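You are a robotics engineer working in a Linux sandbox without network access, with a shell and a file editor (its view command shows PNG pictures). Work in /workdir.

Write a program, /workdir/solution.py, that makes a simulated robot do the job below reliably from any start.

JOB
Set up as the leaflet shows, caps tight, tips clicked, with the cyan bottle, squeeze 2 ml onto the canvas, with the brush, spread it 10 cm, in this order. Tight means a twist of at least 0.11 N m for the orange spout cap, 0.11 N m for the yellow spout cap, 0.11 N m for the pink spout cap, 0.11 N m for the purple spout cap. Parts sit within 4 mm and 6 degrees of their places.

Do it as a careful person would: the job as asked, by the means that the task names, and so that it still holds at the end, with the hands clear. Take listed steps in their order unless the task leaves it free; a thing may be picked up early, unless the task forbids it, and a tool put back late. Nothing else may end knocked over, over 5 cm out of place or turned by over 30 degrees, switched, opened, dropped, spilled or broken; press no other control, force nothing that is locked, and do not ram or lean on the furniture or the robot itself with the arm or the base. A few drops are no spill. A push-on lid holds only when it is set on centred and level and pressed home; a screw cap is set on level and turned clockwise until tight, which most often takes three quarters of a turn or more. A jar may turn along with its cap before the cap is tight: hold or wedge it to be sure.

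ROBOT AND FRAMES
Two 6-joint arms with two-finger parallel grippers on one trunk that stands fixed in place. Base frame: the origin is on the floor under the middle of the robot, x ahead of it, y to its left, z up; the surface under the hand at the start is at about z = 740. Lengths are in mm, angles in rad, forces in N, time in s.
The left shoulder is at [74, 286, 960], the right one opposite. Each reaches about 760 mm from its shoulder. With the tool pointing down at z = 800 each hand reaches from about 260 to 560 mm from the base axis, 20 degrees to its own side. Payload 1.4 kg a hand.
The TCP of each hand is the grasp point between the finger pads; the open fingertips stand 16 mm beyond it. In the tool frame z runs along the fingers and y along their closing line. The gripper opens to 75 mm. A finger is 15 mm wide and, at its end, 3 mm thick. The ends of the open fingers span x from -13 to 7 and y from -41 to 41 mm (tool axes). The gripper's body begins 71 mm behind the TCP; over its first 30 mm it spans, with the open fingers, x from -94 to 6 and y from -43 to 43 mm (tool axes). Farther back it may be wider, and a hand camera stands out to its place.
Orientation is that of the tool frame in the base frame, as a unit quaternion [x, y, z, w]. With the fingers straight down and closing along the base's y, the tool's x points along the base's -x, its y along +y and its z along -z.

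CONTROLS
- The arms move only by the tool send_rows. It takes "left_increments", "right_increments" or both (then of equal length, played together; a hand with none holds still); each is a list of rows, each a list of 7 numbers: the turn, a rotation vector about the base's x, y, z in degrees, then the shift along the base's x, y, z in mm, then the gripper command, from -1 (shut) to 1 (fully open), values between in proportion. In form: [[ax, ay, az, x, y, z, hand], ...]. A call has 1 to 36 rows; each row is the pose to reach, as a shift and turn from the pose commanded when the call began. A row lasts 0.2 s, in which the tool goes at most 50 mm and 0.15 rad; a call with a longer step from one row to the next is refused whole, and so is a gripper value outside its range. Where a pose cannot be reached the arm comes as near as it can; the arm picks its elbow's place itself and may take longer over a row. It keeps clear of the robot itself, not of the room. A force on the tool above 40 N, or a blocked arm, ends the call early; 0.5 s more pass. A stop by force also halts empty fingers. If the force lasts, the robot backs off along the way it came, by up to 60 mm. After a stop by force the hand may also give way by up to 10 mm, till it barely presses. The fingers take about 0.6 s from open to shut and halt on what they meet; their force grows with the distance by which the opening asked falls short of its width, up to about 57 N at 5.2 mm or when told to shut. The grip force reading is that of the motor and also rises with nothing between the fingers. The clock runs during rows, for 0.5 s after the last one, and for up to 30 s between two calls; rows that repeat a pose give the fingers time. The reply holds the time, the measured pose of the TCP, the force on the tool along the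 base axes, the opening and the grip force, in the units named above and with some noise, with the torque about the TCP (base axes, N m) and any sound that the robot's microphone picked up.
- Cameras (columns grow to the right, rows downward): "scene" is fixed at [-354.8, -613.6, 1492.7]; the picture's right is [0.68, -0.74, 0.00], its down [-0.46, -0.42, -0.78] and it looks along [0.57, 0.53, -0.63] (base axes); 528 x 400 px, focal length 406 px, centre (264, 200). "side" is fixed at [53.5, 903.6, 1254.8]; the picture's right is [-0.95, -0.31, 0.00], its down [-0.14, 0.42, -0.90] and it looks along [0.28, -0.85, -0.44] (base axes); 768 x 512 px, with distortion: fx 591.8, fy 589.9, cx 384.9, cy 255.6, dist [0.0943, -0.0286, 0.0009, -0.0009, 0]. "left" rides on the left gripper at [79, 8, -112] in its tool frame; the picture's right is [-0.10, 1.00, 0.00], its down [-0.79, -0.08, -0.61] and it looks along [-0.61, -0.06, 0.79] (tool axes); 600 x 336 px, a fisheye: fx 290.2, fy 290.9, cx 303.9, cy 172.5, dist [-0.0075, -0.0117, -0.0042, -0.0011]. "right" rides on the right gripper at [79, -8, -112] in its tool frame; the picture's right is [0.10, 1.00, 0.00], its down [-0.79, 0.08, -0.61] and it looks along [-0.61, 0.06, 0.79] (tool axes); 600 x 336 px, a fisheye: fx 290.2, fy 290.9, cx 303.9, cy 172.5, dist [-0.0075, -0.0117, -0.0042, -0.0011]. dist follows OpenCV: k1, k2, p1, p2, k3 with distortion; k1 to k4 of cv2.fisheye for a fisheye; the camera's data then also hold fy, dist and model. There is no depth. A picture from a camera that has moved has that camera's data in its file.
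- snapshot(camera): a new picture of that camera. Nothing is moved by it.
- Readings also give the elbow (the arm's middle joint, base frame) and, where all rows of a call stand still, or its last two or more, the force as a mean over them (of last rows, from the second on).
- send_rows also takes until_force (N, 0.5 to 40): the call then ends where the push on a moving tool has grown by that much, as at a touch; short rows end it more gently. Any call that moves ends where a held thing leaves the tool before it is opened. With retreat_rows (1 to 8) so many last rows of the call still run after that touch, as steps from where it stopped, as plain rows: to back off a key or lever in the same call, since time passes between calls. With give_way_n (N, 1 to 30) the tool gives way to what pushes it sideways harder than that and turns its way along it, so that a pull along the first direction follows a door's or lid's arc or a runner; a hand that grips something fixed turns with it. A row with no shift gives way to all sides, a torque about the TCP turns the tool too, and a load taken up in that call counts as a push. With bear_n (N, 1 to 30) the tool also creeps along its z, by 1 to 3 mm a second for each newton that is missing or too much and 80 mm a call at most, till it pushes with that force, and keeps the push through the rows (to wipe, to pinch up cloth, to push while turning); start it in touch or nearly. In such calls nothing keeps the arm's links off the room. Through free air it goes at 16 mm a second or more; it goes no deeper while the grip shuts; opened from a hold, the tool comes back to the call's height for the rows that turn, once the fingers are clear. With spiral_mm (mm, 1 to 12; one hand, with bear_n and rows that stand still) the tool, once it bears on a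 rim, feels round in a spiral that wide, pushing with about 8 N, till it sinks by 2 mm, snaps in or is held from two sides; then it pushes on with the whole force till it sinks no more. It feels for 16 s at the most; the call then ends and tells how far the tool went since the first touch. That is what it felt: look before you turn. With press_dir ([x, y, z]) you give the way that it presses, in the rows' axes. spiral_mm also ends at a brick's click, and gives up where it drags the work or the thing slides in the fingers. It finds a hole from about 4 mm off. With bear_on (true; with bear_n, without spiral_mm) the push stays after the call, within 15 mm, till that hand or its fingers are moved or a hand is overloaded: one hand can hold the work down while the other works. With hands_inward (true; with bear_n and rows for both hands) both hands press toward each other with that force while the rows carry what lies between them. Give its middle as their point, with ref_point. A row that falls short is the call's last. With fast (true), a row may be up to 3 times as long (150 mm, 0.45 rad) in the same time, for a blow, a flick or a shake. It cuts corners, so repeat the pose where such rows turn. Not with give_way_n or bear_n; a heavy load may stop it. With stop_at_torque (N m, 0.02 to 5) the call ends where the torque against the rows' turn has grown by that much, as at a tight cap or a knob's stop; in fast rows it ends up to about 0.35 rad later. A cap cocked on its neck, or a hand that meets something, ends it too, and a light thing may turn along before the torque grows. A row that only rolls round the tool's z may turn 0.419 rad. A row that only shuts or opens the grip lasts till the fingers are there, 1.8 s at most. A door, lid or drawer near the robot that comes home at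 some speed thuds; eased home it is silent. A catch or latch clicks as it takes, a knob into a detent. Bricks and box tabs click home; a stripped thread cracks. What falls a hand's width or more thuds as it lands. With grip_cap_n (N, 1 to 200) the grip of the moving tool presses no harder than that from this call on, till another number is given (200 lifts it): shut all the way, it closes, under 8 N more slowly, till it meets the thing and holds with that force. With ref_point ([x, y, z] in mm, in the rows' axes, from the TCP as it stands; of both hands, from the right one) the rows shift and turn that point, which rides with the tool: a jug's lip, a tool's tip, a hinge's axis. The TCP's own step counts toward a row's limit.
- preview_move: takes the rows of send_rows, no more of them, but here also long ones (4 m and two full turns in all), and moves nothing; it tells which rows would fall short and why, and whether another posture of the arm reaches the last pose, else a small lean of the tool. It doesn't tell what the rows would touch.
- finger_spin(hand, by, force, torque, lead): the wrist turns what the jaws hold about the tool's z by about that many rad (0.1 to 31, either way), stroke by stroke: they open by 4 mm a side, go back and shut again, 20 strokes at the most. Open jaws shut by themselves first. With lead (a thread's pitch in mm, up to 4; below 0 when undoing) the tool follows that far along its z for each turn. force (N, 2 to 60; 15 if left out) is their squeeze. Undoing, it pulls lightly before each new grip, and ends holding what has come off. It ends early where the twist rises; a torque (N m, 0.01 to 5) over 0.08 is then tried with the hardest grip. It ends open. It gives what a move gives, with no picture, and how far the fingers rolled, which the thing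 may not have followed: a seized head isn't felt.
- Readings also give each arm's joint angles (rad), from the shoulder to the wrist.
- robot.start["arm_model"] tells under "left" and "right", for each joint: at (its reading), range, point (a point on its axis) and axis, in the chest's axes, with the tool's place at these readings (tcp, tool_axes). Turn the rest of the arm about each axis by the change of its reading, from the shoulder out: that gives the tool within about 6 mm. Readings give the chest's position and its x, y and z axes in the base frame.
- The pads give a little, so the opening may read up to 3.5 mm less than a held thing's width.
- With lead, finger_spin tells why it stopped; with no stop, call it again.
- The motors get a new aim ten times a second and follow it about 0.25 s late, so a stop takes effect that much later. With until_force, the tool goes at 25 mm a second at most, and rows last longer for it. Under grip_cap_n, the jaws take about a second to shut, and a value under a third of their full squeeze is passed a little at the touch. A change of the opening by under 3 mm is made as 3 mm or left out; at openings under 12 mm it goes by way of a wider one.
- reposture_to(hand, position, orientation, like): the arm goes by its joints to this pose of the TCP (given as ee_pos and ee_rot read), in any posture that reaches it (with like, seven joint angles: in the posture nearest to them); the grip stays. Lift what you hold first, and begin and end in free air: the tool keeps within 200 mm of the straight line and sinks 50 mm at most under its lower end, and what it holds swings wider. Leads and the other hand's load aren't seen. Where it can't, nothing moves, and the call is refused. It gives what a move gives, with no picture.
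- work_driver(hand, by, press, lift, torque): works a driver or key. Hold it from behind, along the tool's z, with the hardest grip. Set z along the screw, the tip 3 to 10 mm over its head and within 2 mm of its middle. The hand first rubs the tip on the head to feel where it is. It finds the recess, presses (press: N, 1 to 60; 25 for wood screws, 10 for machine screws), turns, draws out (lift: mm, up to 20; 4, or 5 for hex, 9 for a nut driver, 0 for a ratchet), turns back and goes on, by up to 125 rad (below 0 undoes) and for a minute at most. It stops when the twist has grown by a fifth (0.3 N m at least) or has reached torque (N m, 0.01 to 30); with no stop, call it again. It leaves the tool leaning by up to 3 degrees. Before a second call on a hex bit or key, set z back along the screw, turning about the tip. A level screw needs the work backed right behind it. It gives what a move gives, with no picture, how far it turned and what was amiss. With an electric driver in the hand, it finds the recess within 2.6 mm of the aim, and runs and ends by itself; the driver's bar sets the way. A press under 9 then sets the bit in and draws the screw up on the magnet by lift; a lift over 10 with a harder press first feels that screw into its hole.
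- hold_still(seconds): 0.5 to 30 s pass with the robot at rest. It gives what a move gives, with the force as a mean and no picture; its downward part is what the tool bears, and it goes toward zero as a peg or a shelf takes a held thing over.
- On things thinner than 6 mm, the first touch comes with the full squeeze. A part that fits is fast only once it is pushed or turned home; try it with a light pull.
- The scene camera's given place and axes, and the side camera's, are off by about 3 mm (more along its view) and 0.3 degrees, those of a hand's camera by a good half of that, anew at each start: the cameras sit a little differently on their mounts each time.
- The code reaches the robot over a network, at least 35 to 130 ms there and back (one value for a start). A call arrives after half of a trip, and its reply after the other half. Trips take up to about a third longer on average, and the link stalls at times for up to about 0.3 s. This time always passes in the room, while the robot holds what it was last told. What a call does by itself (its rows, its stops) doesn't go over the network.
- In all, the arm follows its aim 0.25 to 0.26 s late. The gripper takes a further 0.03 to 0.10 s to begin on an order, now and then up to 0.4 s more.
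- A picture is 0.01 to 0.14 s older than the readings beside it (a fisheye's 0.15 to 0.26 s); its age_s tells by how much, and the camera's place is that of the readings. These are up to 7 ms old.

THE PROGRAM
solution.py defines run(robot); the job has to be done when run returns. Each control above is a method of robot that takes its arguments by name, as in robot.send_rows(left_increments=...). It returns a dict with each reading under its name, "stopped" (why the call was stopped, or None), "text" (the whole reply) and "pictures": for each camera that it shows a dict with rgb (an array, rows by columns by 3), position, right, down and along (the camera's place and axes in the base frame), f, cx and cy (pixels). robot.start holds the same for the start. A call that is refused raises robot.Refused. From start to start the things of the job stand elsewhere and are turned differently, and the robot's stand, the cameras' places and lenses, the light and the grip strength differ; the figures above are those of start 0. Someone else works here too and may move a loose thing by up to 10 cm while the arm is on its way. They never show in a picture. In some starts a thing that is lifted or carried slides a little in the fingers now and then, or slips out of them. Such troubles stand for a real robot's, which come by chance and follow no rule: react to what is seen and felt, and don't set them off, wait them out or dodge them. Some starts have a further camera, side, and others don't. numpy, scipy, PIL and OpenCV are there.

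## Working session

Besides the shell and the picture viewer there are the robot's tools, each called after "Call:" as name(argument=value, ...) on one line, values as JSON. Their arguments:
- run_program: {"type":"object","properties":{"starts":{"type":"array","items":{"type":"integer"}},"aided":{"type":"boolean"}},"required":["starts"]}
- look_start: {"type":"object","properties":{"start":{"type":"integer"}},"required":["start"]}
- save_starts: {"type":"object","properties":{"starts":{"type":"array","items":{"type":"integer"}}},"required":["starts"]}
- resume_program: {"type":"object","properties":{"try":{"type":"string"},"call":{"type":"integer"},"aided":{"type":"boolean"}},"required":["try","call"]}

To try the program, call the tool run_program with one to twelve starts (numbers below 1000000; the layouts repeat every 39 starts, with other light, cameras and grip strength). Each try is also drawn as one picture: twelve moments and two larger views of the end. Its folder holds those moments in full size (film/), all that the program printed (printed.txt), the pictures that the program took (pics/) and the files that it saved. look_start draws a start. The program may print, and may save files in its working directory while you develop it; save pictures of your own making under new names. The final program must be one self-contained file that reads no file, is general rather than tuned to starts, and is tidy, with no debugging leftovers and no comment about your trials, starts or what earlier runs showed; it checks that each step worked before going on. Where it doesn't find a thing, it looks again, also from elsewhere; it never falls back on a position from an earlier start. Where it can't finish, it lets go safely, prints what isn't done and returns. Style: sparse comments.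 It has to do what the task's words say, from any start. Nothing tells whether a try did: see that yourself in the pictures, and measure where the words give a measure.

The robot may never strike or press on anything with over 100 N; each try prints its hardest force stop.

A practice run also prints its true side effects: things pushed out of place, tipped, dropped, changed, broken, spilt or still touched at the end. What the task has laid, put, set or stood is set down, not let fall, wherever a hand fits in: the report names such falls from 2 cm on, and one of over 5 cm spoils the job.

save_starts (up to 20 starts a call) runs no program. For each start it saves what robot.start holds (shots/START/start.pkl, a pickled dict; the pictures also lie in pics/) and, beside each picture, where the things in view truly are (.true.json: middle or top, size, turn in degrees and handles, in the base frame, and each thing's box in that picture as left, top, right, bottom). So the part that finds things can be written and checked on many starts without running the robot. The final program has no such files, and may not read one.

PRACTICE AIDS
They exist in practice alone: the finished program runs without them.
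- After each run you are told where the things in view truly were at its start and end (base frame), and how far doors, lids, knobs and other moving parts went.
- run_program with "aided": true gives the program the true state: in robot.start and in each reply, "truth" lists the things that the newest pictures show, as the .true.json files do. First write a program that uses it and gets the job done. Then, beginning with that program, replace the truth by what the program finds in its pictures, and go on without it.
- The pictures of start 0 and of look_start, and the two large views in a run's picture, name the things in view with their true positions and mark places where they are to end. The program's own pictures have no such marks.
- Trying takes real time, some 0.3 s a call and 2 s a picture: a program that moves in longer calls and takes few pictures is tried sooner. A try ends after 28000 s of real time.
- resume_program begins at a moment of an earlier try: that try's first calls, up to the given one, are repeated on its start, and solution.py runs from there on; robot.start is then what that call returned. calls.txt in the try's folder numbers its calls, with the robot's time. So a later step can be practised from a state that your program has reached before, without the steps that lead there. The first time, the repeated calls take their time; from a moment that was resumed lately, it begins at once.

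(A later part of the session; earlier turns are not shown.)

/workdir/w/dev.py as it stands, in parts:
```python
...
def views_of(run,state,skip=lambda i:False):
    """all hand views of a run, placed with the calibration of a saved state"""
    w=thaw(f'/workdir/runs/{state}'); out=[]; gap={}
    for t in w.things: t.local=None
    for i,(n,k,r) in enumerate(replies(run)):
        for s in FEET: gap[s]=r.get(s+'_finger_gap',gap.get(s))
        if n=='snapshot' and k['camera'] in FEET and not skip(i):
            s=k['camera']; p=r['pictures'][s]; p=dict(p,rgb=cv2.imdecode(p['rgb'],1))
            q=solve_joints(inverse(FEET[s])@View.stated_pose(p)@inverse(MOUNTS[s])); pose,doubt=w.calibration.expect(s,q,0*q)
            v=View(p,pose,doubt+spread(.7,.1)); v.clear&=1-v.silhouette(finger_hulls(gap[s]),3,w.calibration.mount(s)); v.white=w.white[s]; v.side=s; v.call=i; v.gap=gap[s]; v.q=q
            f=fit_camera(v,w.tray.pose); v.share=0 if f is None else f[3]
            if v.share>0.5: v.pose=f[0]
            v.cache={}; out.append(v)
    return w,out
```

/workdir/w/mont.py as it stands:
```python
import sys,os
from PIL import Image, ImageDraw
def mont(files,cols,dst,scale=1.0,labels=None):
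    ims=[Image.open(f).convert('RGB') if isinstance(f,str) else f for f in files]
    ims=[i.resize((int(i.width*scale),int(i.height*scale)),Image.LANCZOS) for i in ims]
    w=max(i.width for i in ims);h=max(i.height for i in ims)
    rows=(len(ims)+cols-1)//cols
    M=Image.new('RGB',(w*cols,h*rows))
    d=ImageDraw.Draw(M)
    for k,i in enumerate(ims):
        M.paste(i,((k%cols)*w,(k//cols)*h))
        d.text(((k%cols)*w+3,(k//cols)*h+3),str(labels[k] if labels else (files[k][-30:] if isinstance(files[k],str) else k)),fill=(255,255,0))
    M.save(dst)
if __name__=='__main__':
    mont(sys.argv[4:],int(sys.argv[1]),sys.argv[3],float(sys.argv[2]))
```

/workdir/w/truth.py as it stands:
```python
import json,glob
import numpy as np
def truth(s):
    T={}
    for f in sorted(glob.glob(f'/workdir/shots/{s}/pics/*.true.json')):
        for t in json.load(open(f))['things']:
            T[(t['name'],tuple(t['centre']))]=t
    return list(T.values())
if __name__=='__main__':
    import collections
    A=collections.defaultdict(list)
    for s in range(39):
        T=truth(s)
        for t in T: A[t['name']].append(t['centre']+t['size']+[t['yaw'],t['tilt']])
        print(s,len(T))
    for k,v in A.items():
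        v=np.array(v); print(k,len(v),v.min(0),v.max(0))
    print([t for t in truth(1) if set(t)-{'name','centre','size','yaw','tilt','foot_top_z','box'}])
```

```bash
cd /workdir/w; cat src/d_arm.py; ls ../runs/042_start144; ls ../runs/042_start144/film; wc ../runs/042_start144/calls.txt
```

```text
# ---------------------------------------------------------------- moving an arm

STIFFNESS = np.array([80.0, 80.0, 80.0, 10.0, 10.0, 10.0])
FRICTION = np.array([4.5, 11.0, -11.0, 9.0, -5.0, 4.5]) * 1e-3
FINGER_BALLS = np.array([(3.5, 1.5, 14.5, 2), (-4, 1.5, 12.5, 2), (2.5, 2.5, 3, 3), (-12, 2.5, 1, 3), (1.5, 4, -11, 5),
                         (-10, 4, -11, 5), (-22, 3, -12, 5), (-2, 8, -28, 10), (-28, 5, -28, 9), (-7, 13, -50, 16),
                         (-35, 10, -52, 16), (-7, 13, -64, 16), (-55, 10, -64, 18)], float)
HAND_BALLS = np.vstack([np.c_[grid((-12, -44, -76), (-26, 0, 26), [-86]), np.full(9, 23)],
                        [(-44, 0, -115, 36), (-44, 0, -150, 38), (8, 0, -113, 13), (32, 0, -113, 12), (56, 0, -113, 12)]])


def ramp(length, stride):
    """Shares of a way for successive rows, easing in and out."""
    count = max(int(np.ceil(length / stride)), 1)
    speeds = np.r_[0.5, np.ones(count - 1), 0.5] if count < 3 else np.r_[0.35, 0.7, np.ones(count - 2), 0.65, 0.3]
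    return np.cumsum(speeds) / speeds.sum()


class Arm:
    """One arm. Its joints are springs with friction, so a force is made by aiming them past their goals."""

    def __init__(self, robot, calibration, side):
        self.robot, self.calibration, self.side, self.strength = robot, calibration, side, 0.0
        self.read(robot.start)
        self.goal, self.aim, self.opening = self.q, self.q, self.gap
        self.drift, self.trim, self.bias, self.bare_bias = np.zeros((4, 6))
        self.force, self.adrift, self.heard, self.shunned = np.zeros(3), False, "", []
        self.held, self.hold, self.grasp, self.held_gap = None, None, None, 0.0

    def read(self, reply):
        pose = rigid(reply[self.side + "_ee_pos"], Rotation.from_quat(reply[self.side + "_ee_rot"]).as_matrix())
        self.q = solve_joints(inverse(FEET[self.side]) @ pose)
        self.time, self.gap = reply["t"], reply[self.side + "_finger_gap"]
        self.strength = max(self.strength, reply[self.side + "_grip_force"])

    @property
    def pose(self):
        return self.calibration.tool(self.side, self.q, self.drift, self.trim)

    @property
    def target(self):
        return self.calibration.tool(self.side, self.goal, self.drift, self.trim)

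    def motors(self, poses):
        return self.calibration.motors(self.side, poses, self.drift, self.trim)

    def fingers(self):
        """The fingers as a thing that hides others; they are as dark as a hollow."""
        fingers = Thing("fingers", "fingers", pieces=[Piece(hull, "hollow") for hull in finger_hulls(self.gap)])
        fingers.put(self.pose)
        return fingers

    def balls(self, q, gap, load=True):
        """Centres and radii of balls that cover the fingers, the hand, what it holds, and the arm."""
        frames = links(q + self.calibration.joint_error(self.side, q, 0.0) + self.trim)
        shoulder, elbow, pitch, yaw, tool = (self.calibration.foot(self.side) @ frame for frame in frames)
        finger = FINGER_BALLS + (0, gap / 2, 0, 0)
        hand = np.vstack([np.stack([finger, finger * (1, -1, 1, 1)], 1).reshape(-1, 4), HAND_BALLS,
                          np.r_[self.calibration.mount(self.side)[:3, 3], 16]])
        if load and self.held is not None:
            filling = self.held.balls()
            hand = np.vstack([hand, np.c_[apply(self.held.local, filling[:, :3]), filling[:, 3]]])
        centres = [apply(tool, hand[:, :3]), apply(yaw, [(0, 0, 0), (0, 0, 35)]),
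                   apply(pitch, [(0, 0, 0)]), apply(elbow @ turn("y", q[..., 2] - np.pi / 2), grid((0, 60, 120, 180), [0], [50])),
                   apply(shoulder @ turn("y", q[..., 1]), grid([0], [0], (140, 200, 264)))]
        return np.concatenate(centres, -2), np.r_[hand[:, 3], np.full(10, 45.0)]

    def windup(self, q, force):
        """How far the aims must lead the joints for the tool to exert a force."""
        places = links(q[..., None, :] + np.vstack([np.zeros(6), np.eye(6) * 1e-5]))[-1][..., :3, 3]
        return ((places[..., 1:, :] - places[..., :1, :]) * force[..., None, :]).sum(-1) / 1e-2 / STIFFNESS

    def play(self, path, opening=None, force=None, rest=0, shake=0.0, **options):
        """Goes through joint angles, one set a row; tells whether it got through.

        Opening and force may be given for each row; a single force is built up evenly on the way.
        """
        path, force = np.array(path), self.force if force is None else np.asarray(force, float)
        if joint_room(path).min() < min(joint_room(self.goal), 0) - 0.01:
            self.shunned.append(path[joint_room(path).argmin()])
            raise Failed("a place is out of reach")
        forces = force if force.ndim > 1 else np.linspace(self.force, force, len(path) + 1)[1:]
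        openings = np.broadcast_to(self.opening if opening is None else opening, len(path))
        rows = np.c_[path + self.windup(path, forces) + self.bias + shake, openings]
        for q in path:
            self.drift, self.goal = np.clip(self.drift + (q - self.goal) / 0.0016, -1, 1), q
        self.force = forces[-1]
        return self.send(np.vstack([rows] + [rows[-1]] * rest), **options)

    def send(self, wanted, **options):
        """Sends rows of joint aims and opening, split where a step is too long."""
        rows, last = [], self.aim
        for aim, opening in zip(np.clip(wanted[:, :6], JOINT_LOW - 0.03, JOINT_HIGH + 0.03), wanted[:, 6]):
            step = difference(*links(np.array([aim, last]))[-1])
            count = 1 + int(max(norm(step[:3]) / 47, norm(step[3:]) / 0.14))
            rows += [np.r_[between, opening] for between in np.linspace(last, aim, count + 1)[1:]]
            last = aim
        self.heard = ""
        through = all(self.call(part, **options) for part in np.array_split(np.array(rows), 1 + (len(rows) - 1) // 36))
        if not through:
            self.find_aim(0 if self.held else self.gap + 4)
        if self.held and self.gap < 0.6 * self.held_gap:
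            thing, pose = self.held, self.held.pose
            self.forget(shift(*pose[:2, 3], thing.level) @ turn("z", heading(pose)))
            thing.lost = True
            raise Failed(f"the {thing.name} slipped from the fingers")
        return through

    def find_aim(self, opening):
        """A stop or a pose out of reach changes the robot's aim; the arm shows the new one once it is shaken to rest."""
        self.goal, self.aim, self.force, self.adrift = self.q, self.q + self.bias, np.zeros(3), False
        shake = np.outer(np.r_[np.linspace(2.3, 0.5, 10) * (-1) ** np.arange(10), 0], FRICTION)
        self.call(np.c_[self.aim + shake, np.full(len(shake), opening)])
        self.goal, self.aim = self.q, self.q + self.bias

    def call(self, rows, **options):
        steps = difference(links(rows[:, :6])[-1], links(self.aim)[-1])
        increments = np.c_[steps[:, 3:] / DEG, steps[:, :3], np.clip(rows[:, 6] / 37.5 - 1, -1, 1)]
        try:
            reply = self.robot.send_rows(**{self.side + "_increments": increments.tolist()}, **options)
        except self.robot.Refused as refusal:
            self.goal, self.force = self.q, np.zeros(3)
            raise Failed(f"a move was refused: {refusal}") from refusal
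        self.read(reply)
        self.aim, self.opening = rows[-1, :6], rows[-1, 6]
        self.heard += " ".join(line for line in reply["text"].splitlines() if line.startswith("heard"))
        if "out of reach" in reply["text"]:
            self.adrift = True
            self.shunned.append(self.goal)
        DEV.sent(self, reply, options)  # dev
        return not reply["stopped"]

    def follow(self, corners, stride, opening, rest):
        """Goes straight in joint space from corner to corner. Fingers open at once, but close only on arrival."""
        if self.adrift:
            self.find_aim(self.opening)
        corners = np.vstack([self.goal, corners])
        length = np.r_[0, np.cumsum(joint_way(corners[:-1], corners[1:]) + 1e-6)]
        at = ramp(length[-1], stride) * length[-1]
        if opening is not None:
            opening = np.where(np.arange(len(at)) < len(at) - 2, max(opening, self.opening), opening)
        return self.play(np.stack([np.interp(at, length, c) for c in corners.T], 1), opening, rest=rest)

    def glide(self, pose, stride=12.0, **options):
        """Goes straight to a pose."""
        step = difference(pose, self.target)
        shares = ramp(max(norm(step[:3]), 250 * norm(step[3:])), stride)
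        return self.play(self.motors(nudged(self.target, shares[:, None] * step)), **options)

    def wiggle(self, path, amplitudes):
        """Goes along a path with a shake that takes the friction out of the joints."""
        shake = np.outer(np.r_[amplitudes * (-1) ** np.arange(len(path)), 0], FRICTION)
        through = self.play(np.vstack([path, path[-1]]), shake=shake)
        self.drift = np.zeros(6)
        return through

    def settle(self, pose):
        """Comes to rest at a near pose, and learns from the miss."""
        if self.adrift:
            self.find_aim(self.opening)
        self.drift = np.zeros(6)
        want = self.motors(pose)
        lead = int(joint_way(self.goal, want) / 10)
        path = np.vstack([np.linspace(self.goal, want, lead + 2)[1:], np.tile(want, (10, 1))])
        if self.wiggle(path, np.r_[np.zeros(lead), np.linspace(2.3, 0.5, 11)]):
            miss = difference(pose, self.pose)
            DEV.note("settle", miss * (1, 1, 1, 1000, 1000, 1000))  # dev
            if norm(miss[:3]) > 20:
                self.shunned.append(self.goal)
                raise Failed("something is in the hand's way")
            self.bias = self.bias + (not self.adrift) * np.interp(norm(miss[:2]), (0.8, 2.5), (0.3, 0.8)) * (want - self.q)

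    def take(self, thing, hold, miss=np.eye(4)):
        thing.carrier, thing.local = self, inverse(hold @ miss)
        self.held, self.hold, self.grasp, self.held_gap, self.bare_bias = thing, hold, thing.local, self.gap, self.bias

    def forget(self, pose, carrier=None):
        """Notes that the held thing is now at a pose of its own."""
        self.held.put(pose, carrier)
        self.held.doubt = resting(self.held, 2.0)
        self.held, self.bias = None, self.bare_bias

    def grip(self, opening, squeeze=None):
        return self.send(np.r_[self.aim, opening][None], **({} if squeeze is None else {"grip_cap_n": squeeze}))


def joint_way(a, b):
    """About how far the hand goes between two sets of joint angles."""
    return norm((a - b) * (450, 400, 350, 330, 330, 300))
calls.txt
film
film.png
pics
printed.txt
solution.py
00_0s.png
01_39s.png
02_123s.png
03_186s.png
04_299s.png
05_415s.png
06_648s.png
07_895s.png
08_1113s.png
09_1307s.png
10_1615s.png
11_1867s.png
  750  3000 16442 ../runs/042_start144/calls.txt
```

```bash
cd /workdir/runs/042_start144; ls pics | grep png | sed -n 40,130p | tr '\n' ' '; echo; sed -n 125,300p calls.txt | tr '\n' ';' | sed 's/send_rows/R/g; s/snapshot/S/g'; cat ../../w/pm.py; cat ../../w/dev.py | head -80
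```

```text
109_right.png 110_left.png 116_right.png 117_left.png 121_left.png 129_right.png 130_left.png 132_right.png 133_left.png 139_right.png 140_left.png 142_right.png 144_right.png 145_right.png 148_left.png 159_right.png 160_left.png 162_right.png 163_left.png 167_right.png 179_right.png 180_left.png 182_right.png 183_left.png 185_right.png 186_left.png 191_right.png 202_right.png 203_left.png 206_right.png 207_left.png 209_right.png 210_left.png 212_right.png 213_left.png 217_right.png 227_right.png 228_left.png 230_right.png 231_left.png 236_right.png 246_right.png 247_left.png 249_right.png 250_left.png 252_right.png 253_left.png 257_right.png 265_left.png 275_right.png 276_left.png 278_right.png 279_left.png 284_right.png 288_left.png 296_right.png 297_left.png 299_right.png 300_left.png 302_right.png 303_left.png 308_right.png 309_left.png 313_left.png 320_right.png 321_left.png 323_right.png 324_left.png 329_right.png 330_left.png 334_left.png 341_right.png 342_left.png 344_right.png 345_left.png 347_right.png 348_left.png 354_right.png 355_left.png 357_right.png 366_left.png 367_right.png 370_left.png 371_right.png 373_left.png 374_right.png 379_left.png 380_right.png 383_left.png 391_right.png 392_left.png 
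125 281.7 s R;126 282.7 s R;127 285.1 s R;128 290.2 s R;129 295.2 s R;130 299.0 s R;131 299.1 s S;132 299.2 s S;133 303.6 s R;134 303.9 s S;135 304.0 s S;136 306.5 s R;137 309.3 s R;138 311.6 s R;139 311.7 s S;140 316.9 s R;141 321.4 s R;142 325.9 s R;143 330.3 s R;144 332.7 s R;145 333.7 s R;146 335.7 s R;147 337.1 s R;148 342.1 s R;149 342.2 s S;150 342.3 s S;151 346.8 s R;152 346.8 s S;153 347.0 s S;154 350.4 s R;155 350.5 s S;156 350.6 s S;157 353.1 s R;158 356.3 s R;159 358.5 s R;160 358.6 s S;161 364.2 s R;162 369.2 s R;163 374.0 s R;164 377.9 s R;165 380.3 s R;166 381.5 s R;167 383.3 s R;168 384.5 s R;169 389.3 s R;170 389.4 s S;171 389.5 s S;172 393.9 s R;173 394.0 s S;174 394.2 s S;175 397.6 s R;176 397.7 s S;177 397.8 s S;178 401.2 s R;179 401.3 s S;180 401.4 s S;181 404.1 s R;182 407.4 s R;183 409.5 s R;184 409.6 s S;185 415.0 s R;186 416.4 s R;187 420.2 s R;188 422.6 s R;189 424.0 s R;190 425.8 s R;191 427.0 s R;192 431.6 s R;193 431.7 s S;194 431.8 s S;195 436.2 s R;196 436.3 s S;197 436.5 s S;198 439.1 s R;199 441.8 s R;200 444.0 s R;201 444.1 s S;202 449.2 s R;203 450.6 s R;204 454.4 s R;205 456.8 s R;206 457.8 s R;207 459.6 s R;208 462.2 s R;209 466.8 s R;210 466.9 s S;211 467.1 s S;212 472.3 s R;213 472.4 s S;214 472.5 s S;215 476.7 s R;216 476.8 s S;217 476.9 s S;218 479.6 s R;219 482.3 s R;220 484.5 s R;221 484.6 s S;222 485.8 s R;223 488.6 s R;224 491.3 s R;225 495.6 s R;226 501.9 s R;227 507.7 s R;228 507.8 s S;229 514.1 s R;230 519.3 s R;231 523.2 s R;232 525.6 s R;233 526.6 s R;234 528.4 s R;235 530.2 s R;236 534.8 s R;237 534.9 s S;238 535.0 s S;239 539.2 s R;240 539.3 s S;241 539.4 s S;242 542.1 s R;243 544.9 s R;244 547.0 s R;245 547.1 s S;246 551.6 s R;247 559.0 s R;248 565.7 s R;249 565.8 s S;250 570.0 s R;251 571.9 s R;252 573.3 s R;253 574.9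 s R;254 581.2 s R;255 585.7 s R;256 586.0 s S;257 586.1 s S;258 590.1 s R;259 590.2 s S;260 590.3 s S;261 594.0 s R;262 594.0 s S;263 594.2 s S;264 598.0 s R;265 599.8 s R;266 600.8 s R;267 602.3 s R;268 602.4 s S;269 602.6 s S;270 607.2 s R;271 612.0 s R;272 612.1 s S;273 616.1 s R;274 618.1 s R;275 619.2 s R;276 620.8 s R;277 626.7 s R;278 631.0 s R;279 631.1 s S;280 631.3 s S;281 635.3 s R;282 635.4 s S;283 635.5 s S;284 639.3 s R;285 641.1 s R;286 642.1 s R;287 643.7 s R;288 643.7 s S;289 643.9 s S;290 648.4 s R;291 651.8 s R;292 651.9 s S;293 655.8 s R;294 657.8 s R;295 659.1 s R;296 660.7 s R;297 665.4 s R;298 669.1 s R;299 669.2 s S;300 669.4 s S;import sys,glob
from PIL import Image, ImageDraw
run,cols,scale,out=sys.argv[1],int(sys.argv[2]),float(sys.argv[3]),sys.argv[4]
fs=[glob.glob(f'/workdir/runs/{run}/pics/{int(n):03d}_*.png')[0] for n in sys.argv[5:]]
W,H=int(600*scale),int(336*scale)
M=Image.new('RGB',(cols*W,-(-len(fs)//cols)*H))
for i,f in enumerate(fs):
    im=Image.open(f).convert('RGB').resize((W,H),Image.BICUBIC).rotate(180); ImageDraw.Draw(im).text((5,5),f.split('/')[-1],fill=(255,0,0)); M.paste(im,(i%cols*W,i//cols*H))
M.save(out)
import sys,glob,pickle,json
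sys.path.insert(0,'/workdir/w')
src=''.join(open(f).read() for f in sorted(glob.glob('/workdir/w/src/*.py')))+open('/workdir/w/devhooks.py').read()
open('/workdir/w/full.py','w').write(src)
from full import *
from truth import truth
from mont import mont
from PIL import Image, ImageDraw
np.set_printoptions(precision=2,suppress=True,linewidth=170)
def load(s): return pickle.load(open(f'/workdir/shots/{s}/start.pkl','rb'))
def true_tray(s):
    c=[t['centre'] for t in truth(s) if t['name']=='canvas'][0]; return shift(c[0]-81.6,c[1]-335.1,0.)
FOOT=FEET
def lock(cal,h,q,drift,p,gap,white,wide):
    pose,doubt=cal.expect(h,q,drift); v=View(p,pose,doubt); v.hand=h; v.gap=gap; tray=cal.tray()
    v.clear&=1-v.silhouette(finger_hulls(gap),4,MOUNTS[h])
    if h in white: v.white=white[h]
    st=None; big=np.sqrt(doubt.diagonal()[:3].max())>3 or np.sqrt(doubt.diagonal()[3:].max())>0.7*DEG
    if big: st=nudged(pose,search(lambda x:tray_match(v,tray,nudged(pose,x),v.clear*0),doubt,count=1200 if wide else 300))
    f=fit_camera(v,tray,st,reaches=(8,5,3,2) if big else (5,3,2)); v.share=0 if f is None else f[3]; v.step=np.zeros(6)
    if v.share>0.5:
        v.step=difference(f[0],pose)*[1,1,1,57.3,57.3,57.3]
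        v.pose=cal.learn(h,q,drift,*f[:3]); v.doubt=np.linalg.inv(np.linalg.inv(doubt)+f[1])
        if h not in white and v.balance(apply(cal.tray(),BARE_TABLE)): white[h]=v.white
    v.q=q; v.drift=drift
    return v
def old_views(run,s,verbose=False):
    D=pickle.load(open(f'/workdir/runs/{run}/data.pkl','rb'))
    cal=Calibration(); white={}
    for rnd in range(2):
        out=[]; prev={}; cal.covariance=np.diag(cal.SCALE**2) if rnd==0 else cal.covariance
        for i,p in enumerate(D['pics']):
            h=p['cam']
            if h not in FEET: continue
            L=D['log'][p['log']]; q=solve_joints(inverse(FEET[h])@View.stated_pose(p)@inverse(MOUNTS[h]))
            drift=np.clip((q-prev.get(h,q))/0.01,-1,1); prev[h]=q
            v=lock(cal,h,q,drift,p,L[h+'_finger_gap'],white,i==0); v.i=i; out.append(v)
            if verbose and rnd==0: print(i,h,'share %.2f'%v.share,v.step,cal.x[-3:]*[1,1,57.3])
    return out,cal
def true_things(s,T=None):
    out=[]
    for t in T or truth(s):
        n=t['name']; w=n.split()
        kind,paint={'stool':('riser','sky'),'canvas':('canvas','marble'),'small':('cup','hollow')}.get(w[0]) or (('bottle',w[1]) if w[0]=='short' else (w[2],w[0]))
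        th=Thing(n,kind,paint); c=t['centre']
        th.put(shift(c[0],c[1],t['foot_top_z'][0])@turn('z',(t['yaw']+(90 if kind=='canvas' else 0))*DEG)); out.append(th)
    return out
def kit():
    L=[Thing('canvas','canvas','marble'),Thing('brush','brush','orange')]+[Thing(f'riser {i}','riser','sky') for i in range(4)]
    L+=[Thing('cyan bottle','squeeze bottle','teal')]+[Thing(c+' bottle','bottle',c) for c in COLOURS]+[Thing('cup','cup','hollow')]
    return L+[Thing(c+' '+k,k,c) for k in('cap','tip') for c in COLOURS]
def draw(v,things,scale=1.5,others=None):
    im=Image.fromarray(v.rgb).resize((int(v.rgb.shape[1]*scale),int(v.rgb.shape[0]*scale)),Image.BICUBIC); d=ImageDraw.Draw(im)
    for t in things:
        if t.pose is None: continue
        for paint,pts,n,dep in outline(v,t,t.pose,[o for o in (others or things) if o.pose is not None]):
            for x,y in (v.project(apply(t.pose,pts))+0.5)*scale-0.5: d.point((x,y),fill=(0,255,0))
    return im.rotate(180) if v.fisheye else im
def survey_offline(V,T,verbose=True,s=None):
    tray=Thing('tray','tray'); tray.put(T); known=[tray]; K=kit(); TT=true_things(s) if s is not None else []
    def allowed(p):
        x,y,_=apply(inverse(T),p)[0]; return -200<x<330 and -680<y<600 and not(-87<x and abs(y)<175)
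    res=[]
    for t in K:
        t0=time.time(); r=find(t,V,790. if t.kind=='canvas' else TABLE,known,allowed)
        if r is None: res.append((t.name,0,None,None)); verbose and print(t.name,'NONE'); continue
        if r[0]>0.3: t.put(r[1]); t.doubt=r[2]; known.append(t)
        c=[u for u in TT if u.kind==t.kind and u.paint==t.paint]; e=None
        if c:
            P=true_tray(s)@inverse(T)@r[1]; u=min(c,key=lambda u:norm(u.pose[:2,3]-P[:2,3])); e=np.r_[P[:3,3]-u.pose[:3,3],wrap(heading(P)-heading(u.pose),np.pi/2)/DEG if t.kind in HEADINGS else 0]
        res.append((t.name,r[0],r[1],e))
        if verbose: print(t.name.ljust(14),'%.2f'%r[0],r[1][:3,3].round(1),'%.0f'%(heading(r[1])/DEG),e,np.sqrt(r[2].diagonal()[:2]),'%.2fs'%(time.time()-t0))
    return known,res
import time

def replies(run):
    out=[]
    with open(f'/workdir/runs/{run}/replies.pkl','rb') as f:
        while True:
            try: out.append(pickle.load(f))
```

```bash
cd /workdir/w; python pm.py 042_start144 3 1.0 /tmp/m1.png 148 160 163 180 183 186 203 207 210 213 228 231; python pm.py 042_start144 3 1.0 /tmp/m2.png 167 191 217 227 230 236 246 249 252 257 275 284; cat ../runs/042_start144/pics/228_left.json
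```

```text
{"position": [428.3, 318.9, 894.4], "right": [-0.1995, -0.1274, 0.9716], "down": [-0.7882, 0.6098, -0.0819], "along": [-0.5821, -0.7822, -0.2222], "f": 290.2, "cx": 303.9, "cy": 172.5, "fy": 290.9, "dist": [-0.0075, -0.0117, -0.0042, -0.0011], "model": "fisheye", "age_s": 0.171}
```

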